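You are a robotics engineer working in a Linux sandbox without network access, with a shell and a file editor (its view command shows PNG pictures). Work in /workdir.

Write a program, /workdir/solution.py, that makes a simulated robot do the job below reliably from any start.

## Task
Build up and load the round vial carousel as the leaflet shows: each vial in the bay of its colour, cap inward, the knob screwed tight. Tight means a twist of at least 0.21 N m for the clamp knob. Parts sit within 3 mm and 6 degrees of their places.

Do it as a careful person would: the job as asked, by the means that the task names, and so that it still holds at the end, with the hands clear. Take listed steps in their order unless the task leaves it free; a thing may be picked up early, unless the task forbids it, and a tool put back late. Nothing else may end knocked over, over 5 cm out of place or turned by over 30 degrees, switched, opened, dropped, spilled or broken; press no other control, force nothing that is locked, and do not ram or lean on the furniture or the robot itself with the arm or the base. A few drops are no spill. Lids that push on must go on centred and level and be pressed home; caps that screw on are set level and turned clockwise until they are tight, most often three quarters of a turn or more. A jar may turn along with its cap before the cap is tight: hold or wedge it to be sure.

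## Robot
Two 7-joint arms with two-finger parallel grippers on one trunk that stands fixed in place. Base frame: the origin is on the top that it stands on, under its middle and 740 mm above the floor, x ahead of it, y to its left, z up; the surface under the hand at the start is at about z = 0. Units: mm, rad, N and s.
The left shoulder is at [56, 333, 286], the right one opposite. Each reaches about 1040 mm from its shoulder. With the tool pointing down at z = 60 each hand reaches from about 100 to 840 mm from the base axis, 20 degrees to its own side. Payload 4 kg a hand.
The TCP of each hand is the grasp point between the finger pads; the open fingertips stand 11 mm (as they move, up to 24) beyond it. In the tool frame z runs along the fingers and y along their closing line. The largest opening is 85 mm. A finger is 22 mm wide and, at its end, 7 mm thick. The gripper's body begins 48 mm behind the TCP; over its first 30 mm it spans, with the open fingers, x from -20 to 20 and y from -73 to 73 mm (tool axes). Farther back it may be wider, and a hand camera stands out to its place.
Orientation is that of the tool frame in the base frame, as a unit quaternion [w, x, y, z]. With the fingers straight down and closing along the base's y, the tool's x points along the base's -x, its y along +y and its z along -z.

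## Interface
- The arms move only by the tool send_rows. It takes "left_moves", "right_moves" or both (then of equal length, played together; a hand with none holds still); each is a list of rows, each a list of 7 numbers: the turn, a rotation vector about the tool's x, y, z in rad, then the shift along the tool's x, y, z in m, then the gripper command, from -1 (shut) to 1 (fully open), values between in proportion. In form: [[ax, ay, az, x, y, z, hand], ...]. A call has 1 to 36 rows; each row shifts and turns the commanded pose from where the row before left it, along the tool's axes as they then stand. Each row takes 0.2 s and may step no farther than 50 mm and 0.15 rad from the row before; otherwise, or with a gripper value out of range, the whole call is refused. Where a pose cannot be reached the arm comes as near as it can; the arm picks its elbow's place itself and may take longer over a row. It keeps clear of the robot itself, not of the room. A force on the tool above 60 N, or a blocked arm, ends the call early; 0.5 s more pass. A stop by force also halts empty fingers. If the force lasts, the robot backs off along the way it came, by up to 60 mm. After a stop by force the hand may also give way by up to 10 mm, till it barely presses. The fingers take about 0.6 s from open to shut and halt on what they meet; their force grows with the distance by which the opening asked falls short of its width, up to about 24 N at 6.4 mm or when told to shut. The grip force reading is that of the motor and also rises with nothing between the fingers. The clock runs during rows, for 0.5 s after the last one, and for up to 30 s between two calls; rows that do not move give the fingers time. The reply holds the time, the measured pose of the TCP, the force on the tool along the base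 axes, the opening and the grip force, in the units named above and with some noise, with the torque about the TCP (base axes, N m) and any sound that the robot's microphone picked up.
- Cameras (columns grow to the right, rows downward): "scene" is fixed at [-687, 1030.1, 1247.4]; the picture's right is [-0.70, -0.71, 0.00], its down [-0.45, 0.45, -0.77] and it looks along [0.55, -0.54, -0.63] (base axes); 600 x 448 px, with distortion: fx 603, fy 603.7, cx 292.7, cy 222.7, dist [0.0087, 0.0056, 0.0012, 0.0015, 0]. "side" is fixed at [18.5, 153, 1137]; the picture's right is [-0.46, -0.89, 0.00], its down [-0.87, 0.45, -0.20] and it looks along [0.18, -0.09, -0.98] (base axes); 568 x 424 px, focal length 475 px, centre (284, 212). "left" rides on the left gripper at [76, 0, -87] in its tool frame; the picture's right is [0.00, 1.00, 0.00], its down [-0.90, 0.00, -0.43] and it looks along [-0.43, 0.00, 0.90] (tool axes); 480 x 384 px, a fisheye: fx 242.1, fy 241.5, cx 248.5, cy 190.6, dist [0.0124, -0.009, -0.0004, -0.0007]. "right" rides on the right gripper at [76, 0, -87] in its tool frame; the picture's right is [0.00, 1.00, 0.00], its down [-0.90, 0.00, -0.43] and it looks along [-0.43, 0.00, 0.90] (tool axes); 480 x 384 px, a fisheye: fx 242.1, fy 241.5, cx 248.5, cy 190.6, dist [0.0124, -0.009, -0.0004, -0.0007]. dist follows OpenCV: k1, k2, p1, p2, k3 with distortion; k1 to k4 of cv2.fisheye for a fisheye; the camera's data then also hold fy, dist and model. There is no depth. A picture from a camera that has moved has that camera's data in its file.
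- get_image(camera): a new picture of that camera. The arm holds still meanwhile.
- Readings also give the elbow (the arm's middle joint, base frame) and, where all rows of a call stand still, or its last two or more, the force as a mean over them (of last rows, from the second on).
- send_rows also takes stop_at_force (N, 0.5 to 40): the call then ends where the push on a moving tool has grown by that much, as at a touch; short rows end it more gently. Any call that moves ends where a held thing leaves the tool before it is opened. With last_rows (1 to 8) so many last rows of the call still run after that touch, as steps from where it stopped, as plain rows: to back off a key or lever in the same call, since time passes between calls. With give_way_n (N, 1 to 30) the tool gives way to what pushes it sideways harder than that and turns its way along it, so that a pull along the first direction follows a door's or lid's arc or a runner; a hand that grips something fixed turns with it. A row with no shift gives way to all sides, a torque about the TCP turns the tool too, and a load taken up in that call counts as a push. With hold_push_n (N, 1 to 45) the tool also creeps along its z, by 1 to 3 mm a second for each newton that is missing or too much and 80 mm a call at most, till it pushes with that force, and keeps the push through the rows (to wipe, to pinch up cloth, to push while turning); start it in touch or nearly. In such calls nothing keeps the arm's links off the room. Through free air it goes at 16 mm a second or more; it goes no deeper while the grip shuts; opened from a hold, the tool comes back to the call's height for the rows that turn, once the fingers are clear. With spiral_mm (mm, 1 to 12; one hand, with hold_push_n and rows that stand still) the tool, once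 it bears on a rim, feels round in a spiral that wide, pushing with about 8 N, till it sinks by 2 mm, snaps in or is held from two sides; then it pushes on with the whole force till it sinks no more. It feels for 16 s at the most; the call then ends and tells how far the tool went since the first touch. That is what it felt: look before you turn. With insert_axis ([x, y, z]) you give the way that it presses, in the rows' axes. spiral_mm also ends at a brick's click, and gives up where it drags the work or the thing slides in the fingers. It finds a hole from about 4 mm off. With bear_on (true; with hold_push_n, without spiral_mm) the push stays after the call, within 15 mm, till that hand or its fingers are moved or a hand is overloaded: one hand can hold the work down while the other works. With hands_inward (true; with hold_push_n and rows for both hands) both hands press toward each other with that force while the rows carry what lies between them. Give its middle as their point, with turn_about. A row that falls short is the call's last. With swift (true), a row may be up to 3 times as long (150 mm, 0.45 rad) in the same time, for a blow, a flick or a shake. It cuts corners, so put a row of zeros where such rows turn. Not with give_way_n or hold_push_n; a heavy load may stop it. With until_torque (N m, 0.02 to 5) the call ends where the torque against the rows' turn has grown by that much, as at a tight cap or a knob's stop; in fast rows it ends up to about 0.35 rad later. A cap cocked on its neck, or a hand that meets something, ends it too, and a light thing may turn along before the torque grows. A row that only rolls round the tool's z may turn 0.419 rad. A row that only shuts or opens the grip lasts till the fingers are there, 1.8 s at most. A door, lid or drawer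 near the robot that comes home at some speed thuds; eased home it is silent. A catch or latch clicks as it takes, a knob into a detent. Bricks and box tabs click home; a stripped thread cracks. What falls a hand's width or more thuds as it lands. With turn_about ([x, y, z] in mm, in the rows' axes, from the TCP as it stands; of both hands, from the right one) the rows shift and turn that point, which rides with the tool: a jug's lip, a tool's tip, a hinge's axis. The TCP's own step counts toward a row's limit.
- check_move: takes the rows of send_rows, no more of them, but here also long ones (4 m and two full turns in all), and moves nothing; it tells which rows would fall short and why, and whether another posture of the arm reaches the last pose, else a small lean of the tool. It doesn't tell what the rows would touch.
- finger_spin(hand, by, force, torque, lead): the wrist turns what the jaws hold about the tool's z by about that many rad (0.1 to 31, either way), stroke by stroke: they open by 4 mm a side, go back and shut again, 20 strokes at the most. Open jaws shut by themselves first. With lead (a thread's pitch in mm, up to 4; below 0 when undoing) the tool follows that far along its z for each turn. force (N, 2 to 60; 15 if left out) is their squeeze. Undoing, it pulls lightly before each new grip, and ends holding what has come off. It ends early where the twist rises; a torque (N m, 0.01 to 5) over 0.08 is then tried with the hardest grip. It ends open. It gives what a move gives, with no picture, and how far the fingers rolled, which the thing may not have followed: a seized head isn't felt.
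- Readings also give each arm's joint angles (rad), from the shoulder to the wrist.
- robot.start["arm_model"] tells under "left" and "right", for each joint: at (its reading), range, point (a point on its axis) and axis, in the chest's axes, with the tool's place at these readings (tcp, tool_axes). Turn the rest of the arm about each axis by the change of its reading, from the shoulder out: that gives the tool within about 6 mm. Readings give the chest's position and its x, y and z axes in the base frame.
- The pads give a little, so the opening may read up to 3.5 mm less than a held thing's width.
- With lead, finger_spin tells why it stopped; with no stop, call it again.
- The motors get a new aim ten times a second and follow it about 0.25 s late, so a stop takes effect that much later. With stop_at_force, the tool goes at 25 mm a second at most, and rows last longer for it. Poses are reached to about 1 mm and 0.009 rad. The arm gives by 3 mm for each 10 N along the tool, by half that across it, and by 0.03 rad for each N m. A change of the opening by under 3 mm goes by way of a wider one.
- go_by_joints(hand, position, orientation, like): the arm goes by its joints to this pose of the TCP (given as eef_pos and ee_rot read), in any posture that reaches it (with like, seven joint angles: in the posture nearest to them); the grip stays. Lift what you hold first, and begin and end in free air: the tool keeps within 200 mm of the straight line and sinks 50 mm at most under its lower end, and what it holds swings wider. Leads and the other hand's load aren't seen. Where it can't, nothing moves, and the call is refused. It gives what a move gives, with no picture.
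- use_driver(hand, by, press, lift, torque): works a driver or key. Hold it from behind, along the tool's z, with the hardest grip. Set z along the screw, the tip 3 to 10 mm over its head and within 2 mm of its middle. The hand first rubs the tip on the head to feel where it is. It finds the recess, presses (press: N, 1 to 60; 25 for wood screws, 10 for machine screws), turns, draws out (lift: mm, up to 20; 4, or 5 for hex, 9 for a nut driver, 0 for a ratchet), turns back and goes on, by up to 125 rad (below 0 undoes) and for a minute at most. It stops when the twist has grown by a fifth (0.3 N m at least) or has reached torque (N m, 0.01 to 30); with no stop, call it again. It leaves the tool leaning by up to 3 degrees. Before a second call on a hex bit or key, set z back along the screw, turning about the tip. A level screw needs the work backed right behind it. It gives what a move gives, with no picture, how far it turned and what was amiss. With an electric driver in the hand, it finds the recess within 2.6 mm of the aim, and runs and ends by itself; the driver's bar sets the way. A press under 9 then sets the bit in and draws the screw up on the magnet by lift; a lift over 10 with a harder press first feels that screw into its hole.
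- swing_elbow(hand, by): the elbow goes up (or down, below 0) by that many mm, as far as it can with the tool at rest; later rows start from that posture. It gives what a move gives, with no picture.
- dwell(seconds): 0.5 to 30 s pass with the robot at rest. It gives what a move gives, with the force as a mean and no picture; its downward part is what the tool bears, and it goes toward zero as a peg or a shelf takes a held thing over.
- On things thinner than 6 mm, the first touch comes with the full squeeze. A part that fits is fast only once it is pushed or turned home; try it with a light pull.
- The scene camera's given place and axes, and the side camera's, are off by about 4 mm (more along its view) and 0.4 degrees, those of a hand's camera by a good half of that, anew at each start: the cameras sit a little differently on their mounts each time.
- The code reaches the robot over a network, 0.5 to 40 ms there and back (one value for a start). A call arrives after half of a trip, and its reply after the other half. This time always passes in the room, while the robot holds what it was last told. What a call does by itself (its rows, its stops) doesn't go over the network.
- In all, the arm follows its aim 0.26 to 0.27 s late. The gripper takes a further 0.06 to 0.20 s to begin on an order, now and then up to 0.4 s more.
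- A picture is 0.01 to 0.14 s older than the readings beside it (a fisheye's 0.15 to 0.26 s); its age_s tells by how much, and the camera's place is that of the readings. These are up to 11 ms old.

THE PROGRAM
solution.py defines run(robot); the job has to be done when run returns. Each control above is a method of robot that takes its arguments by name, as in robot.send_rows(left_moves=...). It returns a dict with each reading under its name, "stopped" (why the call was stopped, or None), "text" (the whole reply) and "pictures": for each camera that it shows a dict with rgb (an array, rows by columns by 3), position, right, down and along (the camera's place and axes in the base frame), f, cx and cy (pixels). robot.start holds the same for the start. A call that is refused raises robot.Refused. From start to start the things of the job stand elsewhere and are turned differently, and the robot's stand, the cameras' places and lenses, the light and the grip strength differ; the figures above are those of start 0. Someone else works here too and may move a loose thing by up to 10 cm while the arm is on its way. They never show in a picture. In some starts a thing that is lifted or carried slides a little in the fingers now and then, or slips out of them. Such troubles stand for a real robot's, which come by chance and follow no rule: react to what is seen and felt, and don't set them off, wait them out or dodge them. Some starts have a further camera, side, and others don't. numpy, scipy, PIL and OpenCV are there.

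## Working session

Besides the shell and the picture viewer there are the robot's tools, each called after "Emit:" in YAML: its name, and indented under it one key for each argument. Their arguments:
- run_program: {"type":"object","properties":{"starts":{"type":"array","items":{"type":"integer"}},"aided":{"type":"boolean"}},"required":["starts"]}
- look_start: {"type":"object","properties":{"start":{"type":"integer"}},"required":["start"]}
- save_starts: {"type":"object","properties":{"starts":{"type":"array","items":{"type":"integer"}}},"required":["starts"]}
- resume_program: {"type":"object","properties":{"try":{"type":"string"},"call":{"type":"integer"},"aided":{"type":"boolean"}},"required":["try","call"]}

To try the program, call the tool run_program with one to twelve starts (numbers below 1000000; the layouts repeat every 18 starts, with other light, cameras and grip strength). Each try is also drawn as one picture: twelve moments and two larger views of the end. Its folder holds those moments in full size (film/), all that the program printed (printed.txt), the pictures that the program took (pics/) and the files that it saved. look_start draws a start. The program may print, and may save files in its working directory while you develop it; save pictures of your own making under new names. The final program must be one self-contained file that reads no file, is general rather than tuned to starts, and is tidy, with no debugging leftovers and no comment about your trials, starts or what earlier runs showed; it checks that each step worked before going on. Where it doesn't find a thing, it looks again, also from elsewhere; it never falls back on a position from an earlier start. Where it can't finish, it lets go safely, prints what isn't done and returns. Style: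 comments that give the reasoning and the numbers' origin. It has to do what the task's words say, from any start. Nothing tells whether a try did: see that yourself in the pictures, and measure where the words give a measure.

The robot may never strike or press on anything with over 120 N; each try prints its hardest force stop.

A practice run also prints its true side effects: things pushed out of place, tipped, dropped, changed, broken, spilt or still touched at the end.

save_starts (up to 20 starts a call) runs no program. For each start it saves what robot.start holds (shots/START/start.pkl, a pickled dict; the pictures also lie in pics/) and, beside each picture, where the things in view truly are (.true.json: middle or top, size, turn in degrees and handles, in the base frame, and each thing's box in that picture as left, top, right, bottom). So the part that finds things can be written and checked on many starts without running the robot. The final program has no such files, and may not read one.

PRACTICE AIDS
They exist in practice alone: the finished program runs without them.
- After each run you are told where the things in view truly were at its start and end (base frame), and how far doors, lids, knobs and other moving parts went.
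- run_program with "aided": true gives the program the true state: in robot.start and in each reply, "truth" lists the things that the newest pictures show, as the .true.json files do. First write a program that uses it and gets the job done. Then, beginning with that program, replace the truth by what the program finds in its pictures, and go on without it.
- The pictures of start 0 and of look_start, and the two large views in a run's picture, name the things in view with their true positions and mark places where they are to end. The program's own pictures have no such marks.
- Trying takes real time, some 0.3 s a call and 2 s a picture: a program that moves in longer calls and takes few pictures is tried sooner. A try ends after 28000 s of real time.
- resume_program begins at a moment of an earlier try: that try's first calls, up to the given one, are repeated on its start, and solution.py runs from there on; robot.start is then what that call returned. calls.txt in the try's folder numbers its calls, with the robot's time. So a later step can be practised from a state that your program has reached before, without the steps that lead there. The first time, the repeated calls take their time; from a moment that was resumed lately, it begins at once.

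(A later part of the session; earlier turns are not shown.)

```bash
cd /workdir && cat prog/i_job.py
```

```text
# ---------------------------------------------------------------------------------------------
# The job
# ---------------------------------------------------------------------------------------------

LIGHT, FIRM = 4.0, 7.0  # N: to feel with, and to push home; the loose disc moves at about 8 N sideways
THREAD = 7.0  # mm that the knob goes down on its thread
TIGHT = 0.33  # N m: the 0.21 that is asked for, and half as much again for the reading's error


class Gone(Trouble):
    """A part is not where it was. It is to be looked for at the `places`, and may be at a `likely`
    pose. If someone has `moved` it, they may have moved its holder too."""

    def __init__(self, why, part, places, likely=(), moved=False):
        super().__init__(f"the {part.kind.name} {why}")
        self.part, self.places, self.likely, self.moved = part, places, list(likely), moved


class Job:
    def __init__(self, robot):
        self.cell = Cell(robot)
        self.planner = Planner(self.cell)

    def sight(self, arm, part):
        """Measure the part from where the hand is."""
        cell, giver, view = self.cell, self.cell.other(arm), arm.look()
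        if giver.load:
            fingers = moved(giver.tool, hand_solids(giver.width))
            pose, rating = locate(part.kind, part.pose, [view], 7, 0, fingers, (3, 3, 2, 0.02, 0.02, 0.02), view.pose)
            return pose if rating > SURE else part.pose  # else the other arm's readings have to do
        racks = [solid for rack in cell.loose(RACK) for solid in rack.solids()]
        pose, rating = locate(part.kind, part.pose, [view], 6, 0.1 * (part.kind is not KNOB), racks)
        if rating < 0.75 * SURE:  # so close by, the hand's shadow and its mirror image lower the rating
            raise Gone("is no longer in its place", part, [part.middle], [part.pose], moved=True)
        return pose

    def close_on(self, arm, part, grip):
        """Look at the part from two distances, and grip it."""
        if abs(arm.opening - grip.opening) > 0.1:
            arm.set_opening(grip.opening)
        self.cell.go(arm, posture(arm.side, part.pose @ grip.pose @ shift(z=-HOVER)))
        outline = carry(inverse(grip.pose), part.kind.edges[:, :3])
        depth = fingertip(grip.opening) - outline[np.abs(outline[:, 0]) < 25, 2].min()  # of the fingers past it
        tool = self.sight(arm, part) @ grip.pose
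        if not arm.reaches(tool @ shift(z=-depth - 10), tool):
            raise Trouble(f"the {arm.side} arm can't reach the {part.kind.name} that way")
        try:
            blocked = arm.slide(tool @ shift(z=-depth - 10), pace=12)
            tool = self.sight(arm, part) @ grip.pose
            blocked = blocked or self.reach_in(arm, grip, tool, depth)
            if not blocked:
                arm.grip = grip
                arm.set_opening(0)
            if blocked or not arm.holding:
                arm.set_opening(grip.opening)
                raise Gone("was not caught by the fingers", part, [part.middle], [part.pose])
        except Trouble:
            arm.slide(arm.tool @ shift(z=-HOVER), pace=12)
            raise
        # The pads centre the part and square it up; only its place along them remains as it was seen.
        off = (inverse(tool) @ arm.tool)[:3, 3]
        arm.load, arm.held = part, shift(-off[0], 0, -off[2]) @ inverse(grip.pose)

    @staticmethod
    def reach_in(arm, grip, tool, depth):
        """Put the open fingers round a part. Tells whether something was in their way.

        For a shallow grip they feel for what the part lies on, and then back off by as much as they
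        will grow in shutting.
        """
        if not grip.shallow:
            return arm.slide(tool @ shift(z=-depth - 4), tool, pace=4, stop_at_force=6)
        growth = fingertip(grip.width) - fingertip(grip.opening)
        if not arm.slide(tool @ shift(z=-depth - 4), tool @ shift(z=-2), pace=3, stop_at_force=4):
            arm.slide(tool @ shift(z=growth + 1.5), pace=0.8, stop_at_force=3)
        short = growth - (inverse(tool) @ arm.tool)[2, 3]
        arm.slide(tool @ shift(z=-short - 0.2))
        return short > 4

    def lift(self, arm):
        rest = lift_of(arm.load) - 12
        if arm.slide(shift(z=12) @ arm.aim, pace=4) or arm.slide(shift(z=rest) @ arm.aim, pace=12):
            raise Trouble(f"the {arm.load.kind.name} could not be lifted")
        self.check_load(arm)

    def hand_over(self, leg):
        cell, giver = self.cell, self.cell.other(leg.arm)
        part = giver.load
        cell.go(giver, posture(giver.side, leg.place @ inverse(giver.held)))
        self.check_load(giver)
        self.close_on(leg.arm, part, leg.grip)
        self.let_go(giver, 1.0)
        cell.park(giver)

    @staticmethod
    def check_load(arm):
        if not arm.holding:
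            raise Trouble(f"the {arm.load.kind.name} has slipped")

    def touch_down(self, arm, pose, depth):
        """Lower the held part through a pose till it touches something, `depth` below it at most."""
        tool = pose @ inverse(arm.held)
        arm.slide(shift(z=arm.aim[2, 3] - tool[2, 3]) @ tool, pace=3)
        if not arm.slide(shift(z=9) @ tool, pace=5, stop_at_force=5):  # it may have slid down in the fingers
            arm.slide(shift(z=-depth) @ tool, pace=1.5, stop_at_force=3.5)
        arm.press(LIGHT)
        self.check_load(arm)

    @staticmethod
    def scrape(arm, way, distance):
        """Draw the part over the face that it rests on, till it drops or meets a wall."""
        start = arm.tool[2, 3]
        for _ in range(math.ceil(distance / 0.8)):
            arm.press(LIGHT, shift(*0.8 * way) @ arm.aim)
            if arm.tool[2, 3] < start - 1.8 or np.dot(arm.reading("ft_force"), way) < -1.3 * LIGHT:
                return True
        return False

    def slot_in(self, arm, goal, rim, short):
        """Put a fin or an end stop into its slot, corner first.

        The slots leave 0.3 mm a side, less than the arm's scatter. So the part is tipped till one
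        corner is 4.5 mm the lower, and that is set down beside the slot and `short` of its end.
        Drawn across, the corner drops in; drawn along, the other one follows.
        """
        half = arm.load.kind.solids[0][1][0]
        corner, tip = shift(half), turn("y", 4.5 / (2 * half))
        along = goal[:3, 0]
        across = goal[:3, 1] * np.sign((self.cell.disc[:3, 3] - goal[:3, 3]) @ goal[:3, 1])
        start = shift(*-2 * across - short * along + (0, 0, rim - goal[2, 3])) @ goal
        self.touch_down(arm, start @ corner @ tip @ inverse(corner), 8)
        # The touch tells how far the part has slid down in the fingers.
        slid = (arm.tool @ arm.held @ corner)[2, 3] - rim
        if slid > 9:
            return False
        arm.held = inverse(arm.tool) @ shift(z=-max(slid, -1.5)) @ arm.tool @ arm.held
        if (slid < -3 or self.scrape(arm, across, 4.5)) and self.scrape(arm, along, 8):
            pivot = arm.held @ corner
            arm.press(LIGHT, arm.aim @ pivot @ inverse(tip) @ inverse(pivot))
            arm.press(FIRM)
        return (arm.tool @ arm.held)[2, 3] < goal[2, 3] + 2.5

    def lay_in(self, arm, goal):
        """Lay a vial into its pocket, which is 2 mm longer. Its cap is set on the pocket's inner
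        rim, where there is room to err, and it is drawn outwards till the cap drops by 2.8 mm."""
        self.touch_down(arm, goal @ shift(2.5), 4)
        return (arm.tool @ arm.held)[2, 3] < goal[2, 3] + 10 and self.scrape(arm, -goal[:3, 0], 7)

    def put_over(self, arm, goal, rim):
        """Put the collar or the spider over the post, or the knob on its stud."""
        def height():
            return (arm.tool @ arm.held)[2, 3] - goal[2, 3]

        self.touch_down(arm, shift(z=rim - goal[2, 3]) @ goal, rim - goal[2, 3] + 3)
        if height() > rim - goal[2, 3] + 9:
            return False
        if height() > 2:
            arm.press(FIRM, spiral_mm=3)
        for _ in range(5):  # where it rubs, it creeps down by about 7 mm a call
            before = height()
            arm.press(FIRM)
            if height() > before - 0.5:
                break
        return height() < 7  # it may have slid down in the fingers by that much

    def lower(self, arm, seat, tries):
        """Lower the held part into its seat. Tells whether it went all the way in."""
        goal = self.cell.disc @ seat.pose
        if seat.kind in (FIN, STOP):  # a second and a third try allow for an error of 3 mm either way
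            return self.slot_in(arm, goal, seat.rim, (2.7, 5.7, -0.3)[tries])
        if seat.kind.axle == "x":
            return self.lay_in(arm, goal)
        return self.put_over(arm, shift(z=THREAD * (seat.kind is KNOB)) @ goal, seat.rim)

    @staticmethod
    def let_go(arm, spread=RELEASE):
        arm.load = None
        arm.set_opening(arm.grip.width + spread * arm.grip.gap)
        arm.slide(arm.tool @ shift(z=-25), pace=6)
        arm.slide(arm.aim @ shift(z=25 - HOVER), pace=15)

    def fit(self, arm, seat):
        """Bring the held part over its seat, measure the disc from there, and lower the part."""
        cell = self.cell
        for tries in range(3):
            over = shift(z=seat.above - seat.pose[2, 3]) @ cell.disc @ seat.pose @ inverse(arm.held)
            if gap_between(over, arm.tool) > 12:
                cell.go(arm, posture(arm.side, over))
            self.check_load(arm)
            if not cell.see_disc([arm.look()]):
                cell.find_disc()
                continue
            if self.lower(arm, seat, tries):
                return
            arm.slide(shift(z=over[2, 3] - arm.tool[2, 3]) @ arm.tool, pace=8)
        raise Trouble(f"the {seat.name} would not go in")

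    def set_down(self, arm, pose):
        """Stand the held part on the table. It may have slid in the fingers, so the last 25 mm are felt."""
        part, tool = arm.load, pose @ inverse(arm.held)
        self.cell.park(self.cell.other(arm))
        self.cell.go(arm, posture(arm.side, shift(z=CARRY) @ tool))
        self.check_load(arm)
        arm.slide(shift(z=25) @ tool, pace=12)
        arm.slide(shift(z=-6) @ tool, pace=2, stop_at_force=3.5)
        self.let_go(arm, 1.0)
        part.pose, part.fallen = pose, False

    def carry_out(self, move):
        cell, part, first, arm = self.cell, move.part, move.legs[0], move.legs[-1].arm
        cell.park(cell.other(first.arm))
        # A knob that is on its stud already may have caught the thread, and must not be pulled.
        in_place = part.kind is KNOB and apart(part.pose, cell.disc) < 3 and part.pose[2, 2] > 0.98
        self.close_on(first.arm, part, first.grip)
        if not in_place:
            self.lift(first.arm)
        for leg in move.legs[1:]:
            self.hand_over(leg)
        arm.held = arm.held @ move.like
        arm.grip = replace(arm.grip, pose=inverse(move.like) @ arm.grip.pose)
        if not move.seat:
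            self.set_down(arm, move.spot)
            return
        if not in_place:
            self.fit(arm, move.seat)
        if part.kind is KNOB:
            self.screw_on(arm)
        else:
            self.let_go(arm)
        part.seat, part.fallen = move.seat, False
        cell.set_disc(cell.disc)

    def bracing(self, arm, sweep):
        """The pose in which the other arm's shut fingertips best press on the disc, between two
        bays and leaning away from the hand that turns the knob."""
        cell, holder = self.cell, self.cell.other(arm)
        solids, choices = cell.solids() + arm.solids(arm.joints) + sweep, []
        for bay, side, lean, yaw in product(BAYS.values(), (55, -55), (0.5, 0.7, -0.5, -0.7), ALL_ROUND):
            corner = 11 * abs(math.sin(lean))  # of the fingertips, which touches first
            place = carry(cell.disc @ bay, np.array([[112.0, side, DISC_TOP + corner]]))[0]
            tool = shift(*place) @ pointing(yaw, lean) @ shift(z=-fingertip(0))
            ends = [posture(holder.side, shift(z=z) @ tool) for z in (6, 45)]
            if all(end is not None for end in ends) and holder.clearance(ends, solids, 0).min() > 2:
                room = holder.clearance(ends, MAST + arm.solids(arm.joints) + sweep, 0).min()
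                limits = (JOINT_RANGE - np.abs(ends)).min()
                choices.append((min(room, 40) + 100 * min(limits, 0.3) - 20 * abs(lean), tool))
        return [tool for _, tool in sorted(choices, key=first_of, reverse=True)]

    def brace(self, arm):
        """Hold the loose disc down with the other hand, so that it can't turn along with the knob.
        15 N at 125 mm from the middle hold several times the knob's twist by friction."""
        cell, holder = self.cell, self.cell.other(arm)
        axis = shift(*arm.tool[:3, 3])
        sweep = [cylinder(85, (40, 90), axis), cylinder(115, (65, 210), axis)]  # of the turning hand
        holder.set_opening(0)
        for tool in self.bracing(arm, sweep)[:5]:
            with attempt():
                cell.go(holder, posture(holder.side, shift(z=45) @ tool), sweep)
                holder.slide(shift(z=-4) @ tool, pace=4, stop_at_force=4)
                if abs(holder.tool[2, 3] - tool[2, 3]) < 3:
                    holder.press(15, bear_on=True)
                    return
                holder.slide(shift(z=45) @ tool, pace=8)
        print("The other hand found no place to hold the disc; its weight has to do.")

    def screw_on(self, arm):
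        """Turn the knob till the twist says that it is tight, and take both hands away.
        The thread has a pitch of 1.25 mm and takes six turns, of which a call makes two or three."""
        cell, holder, knob = self.cell, self.cell.other(arm), arm.load
        self.brace(arm)
        try:
            for _ in range(6):
                stopped = arm.call("finger_spin", hand=arm.side, by=25, force=20, torque=TIGHT, lead=1.25)["stopped"]
                if stopped:
                    break
        finally:
            arm.aim, holder.aim = arm.tool, holder.tool
            holder.slide(shift(z=45) @ holder.tool, pace=8)
            self.let_go(arm)
        cell.park(holder)
        if "torque" not in (stopped or ""):
            raise Gone(f"has not come tight: {stopped}", knob, [knob.middle], [knob.pose])

    def empty_hands(self):
        """Set down what a hand still holds. If a hand has lost its part, tell where that may be."""
        for arm in self.cell.arms:
            if not arm.load:
                continue
            part, last = arm.load, arm.load.middle
            arm.call("dwell", seconds=1.5)  # fingers that have just lost a part are still shutting
            if arm.width > 0.8:
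                self.set_down(arm, self.planner.free_spot(arm))
                continue
            # A move ends where the part leaves the hand; failing that, it fell somewhere on the way.
            arm.load, now = None, arm.tool[:3, 3]
            places = np.linspace(now, last, 1 + int(length(last - now) / 190), endpoint=False)
            return Gone("slipped out of the fingers", part, list(places))
        return None

    def recover(self, trouble):
        """Empty the hands, and find again the part whose place is no longer known."""
        for _ in range(3):
            with attempt():
                trouble = self.empty_hands() or trouble
                break
        else:
            raise Trouble("a hand could not put its part down")
        if isinstance(trouble, Gone):
            holders = self.cell.forget(trouble.part, trouble.moved)
            self.cell.look_again(holders + trouble.places, {trouble.part.kind: trouble.likely})

    def assemble(self):
        """Do the leaflet's steps in their order, and inspect each before the next."""
        cell, troubles = self.cell, 0
        while cell.due():
            seats, done = cell.due(), sum(bool(thing.seat) for thing in cell.things)
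            if troubles > 11:
                raise Trouble(f"the {seats[0].name} could not be put in its place")
            if not any(cell.loose(seat.kind) for seat in seats):
                cell.look_again([])
            move = self.planner.next_move(seats, [s for s in cell.open_seats() if s not in seats])
            pose = move.part.pose
            try:
                self.carry_out(move)
            except Trouble as trouble:
                print(f"Trouble: {trouble}")
                self.planner.failed(move, pose)
                self.recover(trouble)
            if not any(seat in cell.open_seats() for seat in seats):
                cell.inspect(next(step for step in cell.steps if seats[0] in step))
            troubles = troubles + 1 if sum(bool(thing.seat) for thing in cell.things) <= done else 0

    def finish(self):
        """Leave the hands empty and clear, and tell what isn't done."""
        cell = self.cell
        with attempt():
            self.empty_hands()
        for arm in cell.arms if cell.things else []:
            with attempt():
                cell.park(arm)
        left = [seat.name for seat in cell.open_seats()]
        print(f"Not done: {', '.join(left)}." if left else "The carousel is loaded and its knob is tight.")


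def run(robot):
    job = Job(robot)
    try:
        with attempt():
            job.cell.orient()
            job.cell.survey()
            job.cell.take_stock()
            job.assemble()
    finally:
        job.finish()
```

```bash
cd /workdir && cat prog/a_geometry.py prog/b_robot.py prog/e_arm.py
```

```text
"""Build up and load the round vial carousel, in the leaflet's order.

Eight fins, four end stops, four vials, the collar, the spider and the knob go onto the disc.
Everything is found with the hand cameras, which are first calibrated on the disc's markings.
Each move is checked against a model of the table top before it is made, each part is felt
into its seat, and each result is looked at before the next step.

Lengths are in mm, angles in rad, and poses are 4 x 4 matrices in the base frame. The sizes of
the kit, the gripper and the furniture were measured in calibrated pictures and by touch.
"""
import math
from contextlib import contextmanager
from dataclasses import dataclass, field, replace
from functools import cached_property
from itertools import combinations, product

import cv2
import numpy as np
from scipy.optimize import least_squares, linear_sum_assignment
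from scipy.sparse.csgraph import dijkstra
from scipy.spatial.distance import cdist
from scipy.spatial.transform import Rotation

PI = math.pi


class Trouble(Exception):
    """A step did not work out; whoever catches this looks again and tries another way."""


@contextmanager
def attempt():
    """Tell of a trouble and carry on after the block."""
    try:
        yield
    except Trouble as trouble:
        print(f"Trouble: {trouble}")


# ---------------------------------------------------------------------------------------------
# Poses and solids
# ---------------------------------------------------------------------------------------------

def shift(x=0.0, y=0.0, z=0.0):
    pose = np.eye(4)
    pose[:3, 3] = x, y, z
    return pose


def turn(axis, angle):
    """The turn about "x", "y" or "z"; an array of angles gives an array of poses."""
    i, j = {"x": (1, 2), "y": (2, 0), "z": (0, 1)}[axis]
    pose = np.zeros(np.shape(angle) + (4, 4)) + np.eye(4)
    pose[..., i, i] = pose[..., j, j] = np.cos(angle)
    pose[..., j, i] = np.sin(angle)
    pose[..., i, j] = -np.sin(angle)
    return pose


def flat(x, y, yaw=0.0, z=0.0):
    return shift(x, y, z) @ turn("z", yaw)


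def twist(vector):
    """The pose made of a shift (first three numbers) and a rotation vector (last three)."""
    pose = shift(*vector[:3])
    pose[:3, :3] = Rotation.from_rotvec(vector[3:]).as_matrix()
    return pose


def untwist(pose):
    return np.r_[pose[:3, 3], Rotation.from_matrix(pose[:3, :3]).as_rotvec()]


def inverse(pose):
    return np.linalg.inv(pose)


def carry(pose, points):
    """Points given in the pose's own frame, in the frame that the pose is given in."""
    return points @ np.swapaxes(pose[..., :3, :3], -1, -2) + pose[..., None, :3, 3]


def about(point, pose):
    """The same turn or shift, made about a point instead of the origin."""
    return shift(*point) @ pose @ shift(*-np.asarray(point))


def yaw_of(pose):
    return math.atan2(pose[1, 0], pose[0, 0])


def wrap(angle):
    return (angle + PI) % (2 * PI) - PI


def length(vectors):
    return np.linalg.norm(vectors, axis=-1)


def apart(a, b):
    """The distance between two poses as seen from above."""
    return float(length(a[:2, 3] - b[:2, 3]))


def gap_between(a, b):
    """The distance between two poses, a turn counting as the arc that it makes 70 mm out."""
    return length(untwist(inverse(a) @ b) * (1, 1, 1, 70, 70, 70))


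def first_of(entry):
    return entry[0]


def cheapest_way(costs):
    """The stops after stop 0 on the cheapest way to stop 1; none if there is no way.
    costs[i, j] is what the step from i to j costs, or infinite."""
    before = dijkstra(costs, indices=0, return_predecessors=True)[1]
    way = [1]
    while before[way[0]] > 0:
        way.insert(0, before[way[0]])
    return way if before[1] >= 0 else []


def box(x, y, z, rounding=0.0, frame=np.eye(4)):
    """A solid between the given (low, high) bounds, as (frame, half sizes, rounding, coat).
    Rounding its upright edges by half its width makes it a cylinder."""
    low, high = np.array([x, y, z], float).T
    return frame @ shift(*(low + high) / 2), (high - low) / 2, rounding, 0.0


def cylinder(radius, z, frame=np.eye(4)):
    return box((-radius, radius), (-radius, radius), z, radius, frame)


def ball(place, radius):
    """A point with a coat."""
    return shift(*place), np.zeros(3), 0.0, radius


def moved(pose, solids):
    return [(pose @ frame, *sizes) for frame, *sizes in solids]


def distance_to(solids, points):
    """The signed distance from each point to the nearest of the solids."""
    frames, halves, roundings, coats = (np.array(column) for column in zip(*solids))
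    local = np.abs(carry(inverse(frames), points.reshape(-1, 3))) - halves[:, None]
    plan = local[..., :2] + roundings[:, None, None]
    side = length(np.maximum(plan, 0)) + np.minimum(plan.max(-1), 0) - roundings[:, None]
    both = np.stack([side, local[..., 2]], -1)
    signed = length(np.maximum(both, 0)) + np.minimum(both.max(-1), 0) - coats[:, None]
    return signed.min(0).reshape(points.shape[:-1])


def hidden(solids, points, eye, margin):
    """Which points the solids, grown by a margin, hide from the eye (rounding is ignored)."""
    if not solids or not len(points):
        return np.zeros(len(points), bool)
    frames, halves, _, coats = (np.array(column) for column in zip(*solids))
    back = inverse(frames)
    start, end = carry(back, eye[None]), carry(back, points)
    halves = (halves + coats[:, None])[:, None] + margin
    way = np.where(np.abs(end - start) < 1e-9, 1e-9, end - start)
    one, two = (-halves - start) / way, (halves - start) / way
    enter, leave = np.minimum(one, two).max(-1), np.maximum(one, two).min(-1)
    # What is met only in the last few mm is what the point itself rests on or in.
    return ((enter < leave) & (leave > 0) & (enter < 1 - 4 / length(way))).any(0)


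# ---------------------------------------------------------------------------------------------
# The robot's shape
# ---------------------------------------------------------------------------------------------

DOWN = np.diag([-1.0, 1.0, -1.0, 1.0])    # fingers down, closing along y, camera towards -x
CAMERA_AT = np.array([76.0, 0.0, -87.0])  # the hand camera's place in the tool frame

# From robot.start["arm_model"]: the shoulder's place, the links' lengths (the last one from the
# wrist to the TCP), the two small sideways steps in the links, and the joints' ranges, here less
# a reserve of 0.05 rad or more. The right arm mirrors the left, and some joints count backwards.
SHOULDER = (60.0, 330.0, 285.8)
UPPER_ARM, FOREARM, HAND = 420.7, 314.4, 309.3
SHOULDER_STEP, ELBOW_STEP = 11.8, -12.8
JOINT_RANGE = np.array([2.9, 2.1, 2.9, 2.48, 2.9, 1.95, 2.95])
MIRROR = {"left": 1.0, "right": -1.0}
JOINT_SIGN = {"left": np.array([-1, 1, 1, 1, 1, 1, 1]), "right": np.array([1, 1, -1, 1, -1, 1, -1])}

# The mast between the arms: its foot, its bracket and its pole.
MAST = [cylinder(47, (0, 95)), box((-112, 76), (-29, 29), (92, 114)), cylinder(20, (95, 1200))]


def pointing(yaw, pitch=0.0):
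    """A hand whose camera looks towards `yaw`, with its fingers leaning that way by `pitch`."""
    return turn("z", yaw) @ turn("y", -pitch) @ DOWN


def shoulder_of(side):
    return np.array(SHOULDER) * (1, MIRROR[side], 1)


def column_of(side):
    """The arm's upright base, with the joint on top of it."""
    foot = shift(*shoulder_of(side)[:2])
    return [cylinder(48, (0, 200), foot), cylinder(62, (200, 340), foot)]


def forward(side, joints):
    """The elbow's and the wrist's places and the tool's pose, for one posture or many."""
    q = np.moveaxis(np.asarray(joints, float) * JOINT_SIGN[side], -1, 0)
    link = shift(*shoulder_of(side)) @ turn("z", q[0]) @ turn("y", q[1])
    link = link @ shift(y=SHOULDER_STEP * MIRROR[side]) @ turn("z", q[2])
    elbow = link @ shift(0, ELBOW_STEP * MIRROR[side], UPPER_ARM)
    wrist = elbow @ turn("y", q[3]) @ shift(z=FOREARM)
    tool = wrist @ turn("z", q[4]) @ turn("y", q[5]) @ turn("z", q[6] - PI) @ shift(z=HAND)
    return elbow[..., :3, 3], wrist[..., :3, 3], tool


def posture(side, tool):
    """The joint angles that reach the tool's pose with the elbow straight up, or None.

    With the elbow up the whole arm stays over the line from its base to its wrist, where there
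    is no furniture. The links' small steps are taken up by solving again for what was missed.
    """
    aim = tool[:3, 3] - HAND * tool[:3, 2] - shoulder_of(side)
    way = aim.copy()
    for _ in range(3):
        bend = (way @ way - UPPER_ARM ** 2 - FOREARM ** 2) / (2 * UPPER_ARM * FOREARM)
        if abs(bend) > 0.95:  # keep off the stretched arm, where small moves need large ones
            return None
        elbow = math.acos(bend)
        lean = (math.atan2(length(way[:2]), way[2])
                - math.atan2(FOREARM * math.sin(elbow), UPPER_ARM + FOREARM * bend))
        heading = math.atan2(way[1], way[0])
        if heading * MIRROR[side] < -1.6:  # the arm can't turn inwards past the mast
            return None
        rest = (turn("z", heading) @ turn("y", lean + elbow)).T @ tool
        swing, tilt = math.atan2(rest[1, 2], rest[0, 2]), math.acos(min(1.0, rest[2, 2]))
        if abs(swing) > PI / 2:
            swing, tilt = wrap(swing + PI), -tilt
        rest = (turn("z", swing) @ turn("y", tilt)).T @ rest
        joints = np.array([heading, lean, 0, elbow, swing, tilt, wrap(yaw_of(rest) + PI)])
        joints *= JOINT_SIGN[side]
        way += aim + shoulder_of(side) - forward(side, joints)[1]
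    return joints if (np.abs(joints) < JOINT_RANGE).all() else None


def drawn_in(side, heading, roll, bend=2.0):
    """The posture with the upper arm upright and the fingers down, 250 to 310 mm from its base."""
    joints = np.array([heading, 0.03, 0, bend, 0, PI - 0.03 - bend, 0]) * JOINT_SIGN[side]
    joints[6] = np.clip(roll, -2.8, 2.8)
    return joints


def fingertip(width):
    """How far the fingertips stand beyond the TCP: they swing on 57 mm links, 24 mm beyond it
    when shut and 11 mm when open."""
    return math.sqrt(57.15 ** 2 - (width / 2 - 5.7) ** 2) - 32.85


def hand_balls(width):
    """The gripper as balls (x, y, z, radius) in the tool frame. The fingers are true to size,
    since they work close to things; the rest has 3 to 8 mm to spare."""
    y, tip = width / 2, fingertip(width)
    link = 54 + width / 8
    half = [(x, y + 3.5, tip - 3, 3.3) for x in (-8, 0, 8)]
    half += [(x, y + 6.2, tip - up, 6.2) for x in (-5, 5) for up in (12, 22, 32)]
    half += [(0, y + 13, tip - 46, 15), (0, (y + 13 + link) / 2, tip / 2 - 56, 20),
             (0, link, -67, 18), (0, link, -67 - width / 4, 18), (0, 18, -74, 28),
             (58, 30, -162, 33)]
    middle = [(0, 0, z, 44) for z in (-120, -155, -190, -225, -260)]
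    middle += [(-43, 0, -93, 24), (-43, 0, -113, 24), (82, 0, -98, 27), (52, 0, -117, 15)]
    return np.array(half + [(x, -y, z, r) for x, y, z, r in half] + middle, float)


def hand_solids(width):
    """What the hand hides from its own camera, in the tool frame."""
    y, tip = width / 2, fingertip(width)
    solids = [box((-20, 20), (-75, 75), (-100, -46))]
    for sign in (1, -1):
        solids += [box((-11, 11), sorted((sign * y, sign * (y + 13))), (tip - 42, tip)),
                   box((-17, 17), sorted((sign * y, sign * (y + 45))), (-50, tip - 40))]
    return solids


def arm_balls(side, joints):
    """The middles of the balls that cover the upper arm and the forearm."""
    elbow, wrist, _ = forward(side, joints)
    base = shoulder_of(side)
    return np.stack([base + (elbow - base) * s for s in (0.3, 0.48, 0.65, 0.83, 1)]
                    + [elbow + (wrist - elbow) * s for s in (0.25, 0.5, 0.75, 1)], -2)


ARM_RADIUS = 66.0  # the links are 46 to 55 mm in radius; the rest is a reserve for the elbow's drift


# ---------------------------------------------------------------------------------------------
# Moving an arm
# ---------------------------------------------------------------------------------------------

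class Arm:
    """One arm. `readings` is shared by both arms and always holds the newest reply."""

    def __init__(self, robot, side, readings):
        self.robot, self.side, self.readings = robot, side, readings
        self.aim = self.tool       # the commanded pose, which the rows count from
        self.opening = 85.0        # the commanded opening
        self.mount = np.eye(4)     # how the camera truly sits, from where it is said to sit
        self.table = np.zeros(3)   # the table's shade in its pictures
        self.load = None           # the part in the fingers
        self.grip = None           # how they hold it
        self.held = np.eye(4)      # its pose in the tool frame

    def reading(self, name):
        return self.readings[f"{self.side}_{name}"]

    @property
    def tool(self):
        w, x, y, z = self.reading("ee_rot")
        pose = shift(*self.reading("eef_pos"))
        pose[:3, :3] = Rotation.from_quat([x, y, z, w]).as_matrix()
        return pose

    @property
    def joints(self):
        return np.array(self.reading("joint angles"), float)

    @property
    def width(self):
        return float(np.clip(self.reading("width"), 0, 85))

    @property
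    def holding(self):
        """The pads give, so the opening reads up to 3.5 mm under the part's width."""
        return max(self.grip.width - 4, 0.8) < self.width < self.grip.width + 2.5

    def call(self, name, **arguments):
        try:
            reply = getattr(self.robot, name)(**arguments)
        except self.robot.Refused as refusal:
            raise Trouble(f"{name} was refused: {refusal}") from refusal
        self.readings.update(reply)
        if self.load and self.holding:
            self.load.pose = self.tool @ self.held
        return reply

    def rows_to(self, start, goal, pace, angle=0.12):
        """Rows along the straight line, each of at most `pace` mm and `angle` rad."""
        change = untwist(inverse(start) @ goal)
        count = max(1, math.ceil(length(change[:3]) / pace), math.ceil(length(change[3:]) / angle))
        roll = Rotation.from_rotvec(-change[3:] / count)
        step, rows = change[:3] / count / 1000, []
        for _ in range(count):
            rows.append([*(change[3:] / count).tolist(), *step.tolist(), self.opening / 42.5 - 1])
            step = roll.apply(step)
        return rows

    def still(self, count):
        return [[0.0] * 6 + [self.opening / 42.5 - 1] for _ in range(count)]

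    def send(self, rows, **options):
        """Play rows, 36 to a call. Gives why they were stopped, or None."""
        for first in range(0, len(rows), 36):
            moves = {f"{self.side}_moves": rows[first:first + 36]}
            stopped = self.call("send_rows", **moves, **options)["stopped"]
            if stopped:
                self.aim = self.tool
                return stopped
        return None

    def slide(self, *goals, pace=25.0, **options):
        """Move in straight lines through the goals. Gives why it was stopped, or None."""
        rows = []
        for goal in goals:
            rows += self.rows_to(self.aim, goal, pace)
            self.aim = goal
        return self.send(rows, **options)

    def press(self, force, goal=None, **options):
        """Push straight down with a force, and meanwhile creep to a goal, whatever its height.
        The push needs two rows to build up, and the force is averaged over the last three."""
        goal = self.aim if goal is None else shift(z=self.aim[2, 3] - goal[2, 3]) @ goal
        rows = self.still(2) + self.rows_to(self.aim, goal, 0.4, 0.02) + self.still(3)
        self.aim = goal
        self.send(rows, hold_push_n=force, insert_axis=(-self.tool[2, :3]).tolist(), **options)
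        self.aim = self.tool if options else shift(z=self.tool[2, 3] - self.aim[2, 3]) @ self.aim

    def set_opening(self, opening):
        """The second row lets the fingers arrive even when the gripper is slow to begin."""
        self.opening = float(np.clip(opening, 0, 85))
        self.send(self.still(3))

    def reaches(self, *goals):
        """Whether the robot, which also keeps clear of itself, can slide through the goals."""
        rows = [row for a, b in zip((self.aim, *goals), goals) for row in self.rows_to(a, b, 30)]
        return "fall short" not in self.call("check_move", **{f"{self.side}_moves": rows})["text"]

    def look(self):
        """A picture from the hand. It is up to 0.26 s old, and a move's last 2 mm take about as
        long as the rest that ends it, so the arm rests some more."""
        self.call("dwell", seconds=0.6)
        picture = self.call("get_image", camera=self.side)["pictures"][self.side]
        return View(picture, self.mount, self.table, moved(self.tool, hand_solids(self.width)))

    @property
    def parked(self):
        """Drawn in and turned 60 degrees outwards, the arm leaves the table to the other."""
        return drawn_in(self.side, MIRROR[self.side] * PI / 3, self.joints[6])

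    @property
    def is_parked(self):
        return length(self.tool[:3, 3] - forward(self.side, self.parked)[2][:3, 3]) < 15

    def solids(self, joints):
        """This arm in a posture, with what it holds, as an obstacle for the other one."""
        balls, tool = hand_balls(self.width), forward(self.side, joints)[2]
        places = np.r_[carry(tool, balls[:, :3]), arm_balls(self.side, joints)]
        radii = np.r_[balls[:, 3] + 3, np.full(len(places) - len(balls), ARM_RADIUS)]
        load = moved(tool @ self.held, self.load.kind.solids) if self.load else []
        return column_of(self.side) + load + [ball(*both) for both in zip(places, radii)]

    def clearance(self, postures, solids, width, extra=np.zeros((0, 4)), spare=0.0):
        """The least distance from the solids in each posture. `extra` are more balls in the tool
        frame, and `spare` is added to the size of the fingers and of those."""
        postures = np.atleast_2d(postures)
        balls = np.r_[hand_balls(width), extra]
        radii = balls[:, 3] + np.where(balls[:, 3] < 10, spare, spare / 3)
        places = carry(forward(self.side, postures)[2], balls[:, :3])
        hand = distance_to(solids + column_of(self.side), places) - radii
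        links = distance_to(solids, arm_balls(self.side, postures)) - ARM_RADIUS
        return np.minimum(hand.min(-1), links.min(-1))

    def straightened(self, start, goal):
        """Postures from start to goal that turn the hand as the straight way in the joints' space
        does, but keep the TCP within 25 mm of its own straight line; none if there are no such."""
        path = forward(self.side, np.linspace(start, goal, 9))[2][:, :3, 3]
        count = math.ceil(math.sqrt(length(path - np.linspace(path[0], path[-1], 9)).max() / 25 + 1e-9))
        plain = np.linspace(start, goal, count + 1)
        tools = forward(self.side, plain)[2]
        tools[:, :3, 3] = np.linspace(path[0], path[-1], count + 1)
        way = [start, *(posture(self.side, tool) for tool in tools[1:-1]), goal]
        return way if all(q is not None and np.abs(q - near).max() < 1.2 for q, near in zip(way, plain)) else []

    def route(self, goal, solids):
        """Postures that lead clear of the solids to the goal posture; none if it is shut off.

        The arm goes straight in its joints' space. If that is blocked it takes the shortest way
        over a few stops: higher up or farther back at either end, or with the arm drawn in.
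        A load is carried in straight lines where that can be done, not in wide arcs, so that it
        stays over the open table.
        """
        start = self.joints
        extra = np.zeros((0, 4))
        if self.load:
            outline = carry(self.held, self.load.kind.edges[::7, :3])
            extra = np.c_[outline, np.ones(len(outline))]

        def room(postures):
            return self.clearance(postures, solids, self.width, extra, spare=15.0)

        # The arm may start or end nearer to something than the spare; it then gets no nearer.
        least = min(0.0, room(np.array([start, goal])).min() - 2.0)

        def free(way):
            steps = [np.linspace(a, b, 2 + int(np.abs(b - a).max() / 0.05)) for a, b in zip(way, way[1:])]
            return bool(steps) and room(np.vstack(steps)).min() >= least

        def leg(a, b):
            """What it costs to get from one posture to another besides the distance, and the way."""
            way = self.straightened(a, b) if self.load else [a, b]
            if free(way):
                return 0.3, way
            return (3.0, [a, b]) if len(way) != 2 and free([a, b]) else (np.inf, [])

        cost, way = leg(start, goal)
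        if cost < 1:
            return way[1:]
        stops = [start, goal]
        for joints in (start, goal):
            _, wrist, tool = forward(self.side, joints)
            out = wrist - shoulder_of(self.side)
            stops += [posture(self.side, shift(z=rise) @ tool @ shift(z=-back))
                      for rise, back in ((35, 0), (70, 0), (130, 0), (0, 80), (0, 160))]
            stops += [drawn_in(self.side, math.atan2(out[1], out[0]), joints[6], bend) for bend in (1.7, 2.2)]
        stops = [joints for joints in stops if joints is not None]
        costs, ways = np.full((len(stops), len(stops)), np.inf), {}
        for i, j in combinations(range(len(stops)), 2):
            cost, way = leg(stops[i], stops[j])
            costs[i, j] = costs[j, i] = cost + length(stops[i] - stops[j])
            ways[i, j], ways[j, i] = way, way[::-1]
        order = [0] + cheapest_way(costs)
        return [joints for pair in zip(order, order[1:]) for joints in ways[pair][1:]]

    def swing(self, goal):
        """Go straight in the joints' space. The robot keeps to a corridor round the tool's straight
        line, so a wide swing is made in halves, each of which it takes as planned. So is one that
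        it refuses; a short one that it refuses is made by rows."""
        tools = forward(self.side, np.linspace(self.joints, goal, 9))[2]
        path, halfway = tools[:, :3, 3], (self.joints + goal) / 2
        x, y, z, w = Rotation.from_matrix(tools[-1, :3, :3]).as_quat().tolist()
        reply = None
        if (length(path - np.linspace(path[0], path[-1], 9)).max() < 120
                and path[:, 2].min() > min(path[0, 2], path[-1, 2]) - 30):
            with attempt():
                reply = self.call("go_by_joints", hand=self.side, position=path[-1].tolist(),
                                  orientation=[w, x, y, z], like=goal.tolist())
                self.aim = tools[-1]
        if not reply and np.abs(goal - halfway).max() > 0.25:
            self.swing(halfway)
            self.swing(goal)
            return
        stopped = reply["stopped"] if reply else self.slide(*tools[2::2], pace=15)
        if stopped or length(self.tool[:3, 3] - path[-1]) > 10:
            self.aim = self.tool
            raise Trouble(f"the {self.side} arm did not arrive: {stopped}")
```

```bash
cd /workdir && cat prog/d_kit.py
```

```text
# ---------------------------------------------------------------------------------------------
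# The kit
# ---------------------------------------------------------------------------------------------

# The kit's four colours as (log red/green, log blue/green), in the bays' anticlockwise order,
# and the blue of the table. The cameras' casts move them by about 0.05.
COLOURS = {"purple": (0.47, 0.62), "teal": (-0.82, 0.0), "pink": (0.58, 0.21), "orange": (0.67, -0.82)}
TABLE_BLUE = np.array([-0.06, 0.065])

# The disc's frame has its origin on the table under the post and its x along the purple bay.
DISC_TOP, POCKET_FLOOR, DISC_RADIUS = 31.1, 21.1, 145.0
DENT_AT = 106.7  # four finger dents, 50 x 26, lie between the bays
BAYS = {name: turn("z", k * PI / 2) for k, name in enumerate(COLOURS)}


def disc_edges():
    """The strips of colour, which are flat and so look alike from all sides; and all edges.
    Many of these run only 3 mm apart, and are told apart by which side is the bright disc."""
    strips = marking(rectangle((63, 121), (16, 28)), DISC_TOP, 4, dark=1)
    strips += marking(rectangle((63, 121), (-28, -16)), DISC_TOP, 4, dark=1)
    pockets = marking(rectangle((59, 121), (-12.9, 12.9)), DISC_TOP, 5, dark=1)
    pockets += marking(rectangle((123.6, 136.3), (-26.3, 26.3)), DISC_TOP, 5, dark=1)
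    end = [(12, -13), (21.2, -9.2), (25, 0), (21.2, 9.2), (12, 13)]
    dent = placed(turn("z", PI / 4) @ shift(DENT_AT),
                  marking(end + [(-x, -y) for x, y in end], DISC_TOP, 4))
    strips = np.vstack([placed(bay, strips) for bay in BAYS.values()])
    others = [placed(bay, rows) for bay in BAYS.values() for rows in (pockets, dent)]
    return strips, np.vstack([strips, *others, marking(circle(DISC_RADIUS, 160), DISC_TOP, dark=-1)])


DISC_STRIPS, DISC_EDGES = disc_edges()
DISC_SOLID = cylinder(DISC_RADIUS, (0, DISC_TOP))
DISC_SLOTS = np.vstack([placed(bay @ shift(99, t), marking(rectangle((-36.3, 36.3), (-1.8, 1.8)), DISC_TOP))
                        for bay in BAYS.values() for t in (33, -33)])
POST_SOLID = box((-8, 8), (-8, 8), (DISC_TOP, 79.5))
CRADLE_HEIGHT = 12.0  # of a vial's underside in the cradle

# Near its own base an arm can't point straight down, so the hand may lean about the line on
# which its fingers close. That leaves the pads flat on the part.
PITCHES = (0, 0.2, -0.2, 0.4, -0.4, 0.6, -0.6, 0.8, -0.8)


@dataclass(eq=False)
class Grip:
    pose: np.ndarray       # the tool's, in the part's frame
    width: float           # what the fingers close on
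    gap: float             # how much wider they open round it
    cost: float = 0.0
    shallow: bool = False  # whether the pads get only a few mm of the part

    @property
    def opening(self):
        return self.width + self.gap


@dataclass(eq=False)
class Kind:
    """A kind of thing. Its frame has its origin in the middle of its foot."""
    name: str
    edges: np.ndarray
    solids: list
    ways: int             # how many times it looks the same in a turn about the upright
    patch: list           # points of a face that looks up, all at one height
    shade: tuple          # that face's shade
    leeway: tuple         # how far the shade may be off; at twice as much it is something else
    count: int = 1        # how many there are
    base: float = 0.0     # the height of its foot as it is laid out
    holds: list = field(default_factory=list)  # where it can be pinched; the first is the usual place
    gap: float = 14.0     # how much wider the fingers open round that
    axle: str = ""        # the axis about which it is round

    @property
    def middle(self):
        return self.solids[0][0][:3, 3]

    @property
    def core(self):
        """Points inside it, at which every camera sees its shade however it lies."""
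        return np.array(self.patch) * (1, 1, 0) + self.middle

    @cached_property
    def likes(self):
        """The turns that leave it looking the same."""
        count = 4 if self.axle == "x" else self.ways
        return about(self.middle, turn(self.axle or "z", np.arange(count) * 2 * PI / count))

    @cached_property
    def flips(self):
        """The half turns about its three axes, which leave its outline nearly the same."""
        return [about(self.middle, turn(axis, PI)) for axis in "xyz"]

    def likeness(self, shades, upright=True):
        """How well shades match, from 0 to 1. A side may be much darker than the top, and takes
        on some of the colour round it."""
        leeway = np.add(self.leeway, 0 if upright else (0.035, 0.035, self.leeway[2]))
        return np.clip(2 - np.abs((shades - self.shade) / leeway).max(-1), 0, 1)

    @cached_property
    def plain_grips(self):
        """The grips with which it can be put into its seat, pitch by pitch. They pinch it from
        above with the last 18 mm of the pads, whose lowest corner is always at the same height."""
        (place, width), yaws = self.holds[0], max(self.ways, 2)
        return [Grip(place @ shift(z=9 * math.cos(pitch) + 11 * abs(math.sin(pitch)) - 9)
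                     @ pointing(yaw, pitch) @ shift(z=9 - fingertip(width)), width, self.gap)
                for pitch in PITCHES for yaw in np.arange(yaws) * 2 * PI / yaws]

    @cached_property
    def odd_grips(self):
        """Grips from all round, for a part that lies awkwardly. The fingertips reach 9 mm past
        the place of the hold or, where what the part lies on is in the way, only 4 mm or 1 mm."""
        grips = [Grip(place @ pointing(yaw, step * PI / 12) @ shift(z=past - fingertip(width)), width, 7.0,
                      0.5 + (9 - past) / 4 + 0.3 * (step % 6 > 0), past < 9)
                 for (place, width), yaw, step, past in product(self.holds, (0, PI), range(24), (9, 4, 1))]

        def free(grip):
            balls = hand_balls(grip.opening)
            return (distance_to(self.solids, carry(grip.pose, balls[:, :3])) > balls[:, 3]).all()

        return list(filter(free, grips))


def across(axis, width, *places):
    """Holds that pinch a part along one of its axes, as (a frame whose y that is, width)."""
    frame = {"x": turn("z", PI / 2), "y": np.eye(4), "z": turn("x", PI / 2)}[axis]
    return [(shift(*place) @ frame, width) for place in places]


def points(xs, ys, z):
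    return [(x, y, z) for x in xs for y in ys]


def fin():
    """A plate of 72 x 34 x 3 whose top corner at -x is cut off. Only its short edges tell its
    place along its length, so those count four times. Being bright metal, it may have any light."""
    profile = [(-36, 0), (36, 0), (36, 34), (-20, 34), (-36, 20)]
    edges = placed(turn("x", PI / 2), prism(profile, -1.5, 1.5, spacing=2.5))
    edges = np.vstack([edges] + [edges[np.abs(edges[:, 4]) > 0.9]] * 3)
    return Kind("fin", edges, [box((-36, 36), (-1.5, 1.5), (0, 34))], 1,
                points(range(-16, 33, 4), [0], 34), (0.14, -0.1, 0.1), (0.1, 0.1, 1.0),
                count=8, holds=across("y", 3, (2, 0, 22), (22, 0, 22), (2, 0, 12), (-22, 0, 12), (22, 0, 12))
                + across("x", 72, (0, 0, 11)) + across("z", 34, (-6, 0, 17), (22, 0, 17)))


def end_stop():
    """A grey block of 52 x 12 x 33; its rounded edges make it look 0.3 mm smaller all round
    and 1.6 mm lower. The short edges of its top count three times."""
    edges = np.array(prism(rectangle((-25.7, 25.7), (-5.7, 5.7)), 0, 31.4, spacing=2.5))
    edges = np.vstack([edges] + [edges[(np.abs(edges[:, 4]) > 0.9) & (edges[:, 2] > 30)]] * 2)
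    return Kind("end stop", edges, [box((-26, 26), (-6, 6), (0, 33))], 2,
                points(range(-20, 21, 4), (-2, 2), 31.4), (0.11, -0.065, 0.2), (0.035, 0.035, 0.4),
                count=4, holds=across("y", 12, *points((0, 15, -15), [0], 22), (0, 0, 11))
                + across("x", 52, (0, 0, 22), (0, 0, 11)) + across("z", 33, *points((0, 15, -15), [0], 16.5)))


def vial(colour):
    """It lies along x, cap first, 60 long and 30 thick. Clear glass has no reliable edges; the
    label's band of colour and its white band have, and so has the cap."""
    edges, lying = [], shift(z=15) @ turn("y", PI / 2)
    for radius, rings in ((15.0, (-23.0, -7.5, 7.5)), (10.4, (26.5, 29.7))):
        ring = circle(radius, 36)
        edges += [row for row in prism(ring, rings[0], rings[-1], smooth=True) if row[12]]
        for x, (a, b) in product(rings, zip(ring, ring[1:] + ring[:1])):
            edges += edge((*a, x), (*b, x), (a[0] + b[0], a[1] + b[1], 0))
    return Kind(f"{colour} vial", placed(lying, edges), [cylinder(15, (-30, 30), lying)], 1,
                points((-4, 0, 4), (-8, -4, 0, 4, 8), 28), (*(COLOURS[colour] - TABLE_BLUE), 0),
                (0.2, 0.2, 1.5), base=CRADLE_HEIGHT, gap=8, axle="x",
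                holds=across("y", 30, (-7, 0, 18.5), (-19, 0, 15), (2, 0, 15)) + across("x", 60, (0, 0, 15)))


def collar():
    edges = prism(rounded_square(18, 3.5), 0, 19.7, smooth=True)
    edges += marking(rectangle((-8.5, 8.5), (-8.5, 8.5)), 19.7)
    return Kind("collar", np.array(edges), [box((-18, 18), (-18, 18), (0, 20), 3)], 4,
                [(*p, 19.7) for p in rounded_square(13, 1) + circle(13, 4)],
                (0.155, -0.1, 0.1), (0.05, 0.05, 0.6),
                holds=across("y", 36, (0, 0, 13), (0, 0, 7)) + across("x", 36, (0, 0, 13), (0, 0, 7))
                + across("z", 20, *points((8, -8), (8, -8), 10)))


def spider():
    """A black hub, 30 square and 14 high, on four thin metal arms."""
    arm = [row for row in marking(rectangle((24, 71.5), (-7, 7)), 2, 4) if row[0] > 24.1]
    hub = prism(rounded_square(15, 4), 2, 14, smooth=True, ends=(1,))
    solids = [box((-15, 15), (-15, 15), (0, 14), 4), box((-71.5, 71.5), (-7, 7), (0, 2)),
              box((-7, 7), (-71.5, 71.5), (0, 2))]
    return Kind("spider", np.vstack([hub] + [placed(bay, arm) for bay in BAYS.values()]), solids, 4,
                [(*p, 2) for r in (35, 45, 55, 65) for p in circle(r, 4)],
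                (0.155, -0.105, 0.1), (0.05, 0.05, 0.6),
                holds=across("y", 30, (0, 0, 13.5)) + across("x", 30, (0, 0, 13.5))
                + across("y", 14, (55, 0, 1), (-55, 0, 1)) + across("x", 14, (0, 55, 1), (0, -55, 1)))


def knob():
    """Black and round; it may be taken from any side, of which eight are tried."""
    return Kind("knob", np.array(prism(circle(15.5), 0, 21, smooth=True)), [cylinder(15.8, (0, 22))], 8,
                [(*p, 21) for r in (4, 9) for p in circle(r, 8)],
                (0.125, -0.09, -0.8), (0.06, 0.06, 0.45), axle="z",
                holds=across("y", 31.5, (0, 0, 17), (0, 0, 11)) + across("x", 31.5, (0, 0, 11))
                + across("z", 22, (0, 0, 11)))


def rack():
    """A dark block of 86 x 274 x 14, with eight slots 34 mm apart across its length."""
    edges = prism(rectangle((-43, 43), (-137, 137)), 0, 14, spacing=5, ends=(1,))
    return Kind("rack", np.array(edges), [box((-43, 43), (-137, 137), (0, 14))], 2,
                points((-36, -18, 0, 18, 36), range(-102, 103, 34), 14),
                (0.08, -0.05, -0.65), (0.05, 0.05, 0.35))


def leaflet():
    """A board, 421 wide and 320 long, that leans back by 0.6 rad on a stand."""
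    edges = edge((0, -210, 2), (0, 210, 2), (0, 0, 1), spacing=8)
    for y in (-210.5, 210.5):
        edges += edge((0, y, 2), (90, y, 133), (0, 0, 1), spacing=4)
    solids = [box((-3, 130), (-214, 214), (0, 325), frame=turn("y", 0.6)), box((0, 205), (-214, 214), (0, 8))]
    return Kind("leaflet", np.array(edges), solids, 1, points((8, 16), range(-205, 206, 10), 2),
                (0.13, -0.18, 0.4), (0.06, 0.06, 0.5))


FIN, STOP, COLLAR, SPIDER, KNOB = fin(), end_stop(), collar(), spider(), knob()
VIALS = {colour: vial(colour) for colour in COLOURS}
PARTS = [FIN, STOP, *VIALS.values(), COLLAR, SPIDER, KNOB]
RACK, LEAFLET = rack(), leaflet()
RACK_SLOTS = [shift(0, 34 * (k - 3.5), 5) for k in range(8)]
RACK_LINES = np.vstack([placed(slot, marking(rectangle((-36.3, 36.3), (-1.8, 1.8)), 9)) for slot in RACK_SLOTS])
CRADLE_SOLID = box((-29, 11), (-27, 27), (-CRADLE_HEIGHT, 7))  # the cradle's part under a vial


@dataclass(eq=False)
class Seat:
    """A part's place in the disc's frame. `rim` is the height of its foot where it would rest if
    it missed the way in, and at `above` it is clear of everything round that place."""
    kind: Kind
    pose: np.ndarray
    rim: float
    above: float
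    name: str


def leaflet_steps():
    """The seats, step by step as the leaflet has them; within a step the order is free."""
    def fins(*colours):
        return [Seat(FIN, BAYS[c] @ shift(99, t, POCKET_FLOOR), DISC_TOP, 66, f"fin at the {c} bay")
                for c in colours for t in (33, -33)]

    stops = [Seat(STOP, bay @ flat(130, 0, PI / 2, POCKET_FLOOR), DISC_TOP, 66, f"end stop at the {c} bay")
             for c, bay in BAYS.items()]
    # A vial rests on the two edges of its pocket, 7.4 mm deep in it.
    vials = [Seat(VIALS[c], bay @ flat(90, 0, PI, 23.7), DISC_TOP, 66, f"{c} vial") for c, bay in BAYS.items()]
    # The square post ends 63 mm high and its threaded stud 79 mm high.
    return [fins("purple", "orange"), fins("teal", "pink"), stops, vials,
            [Seat(COLLAR, shift(z=DISC_TOP), 64, 92, "collar")],
            [Seat(SPIDER, shift(z=50.6), 64, 92, "spider")],
            [Seat(KNOB, shift(z=64.6), 79, 92, "knob")]]


@dataclass(eq=False)
class Thing:
    kind: Kind
    pose: np.ndarray
    seat: Seat = None
    fallen: bool = False

    def solids(self):
        return moved(self.pose, self.kind.solids)

    @property
    def middle(self):
        return carry(self.pose, self.kind.middle[None])[0]

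    @property
    def lowest(self):
        return carry(self.pose, self.kind.edges[:, :3])[:, 2].min()

    def sits_at(self, pose):
        """Whether it is there, as far as pictures can tell: within 2.5 mm and 10 degrees."""
        angles = [length(untwist(inverse(pose) @ self.pose @ like)[3:]) for like in self.kind.likes]
        if self.kind.axle:
            axle = "xyz".index(self.kind.axle)
            angles = [length(pose[:3, axle] - self.pose[:3, axle])]
        return length(self.middle - Thing(self.kind, pose).middle) < 2.5 and min(angles) < 0.18
```

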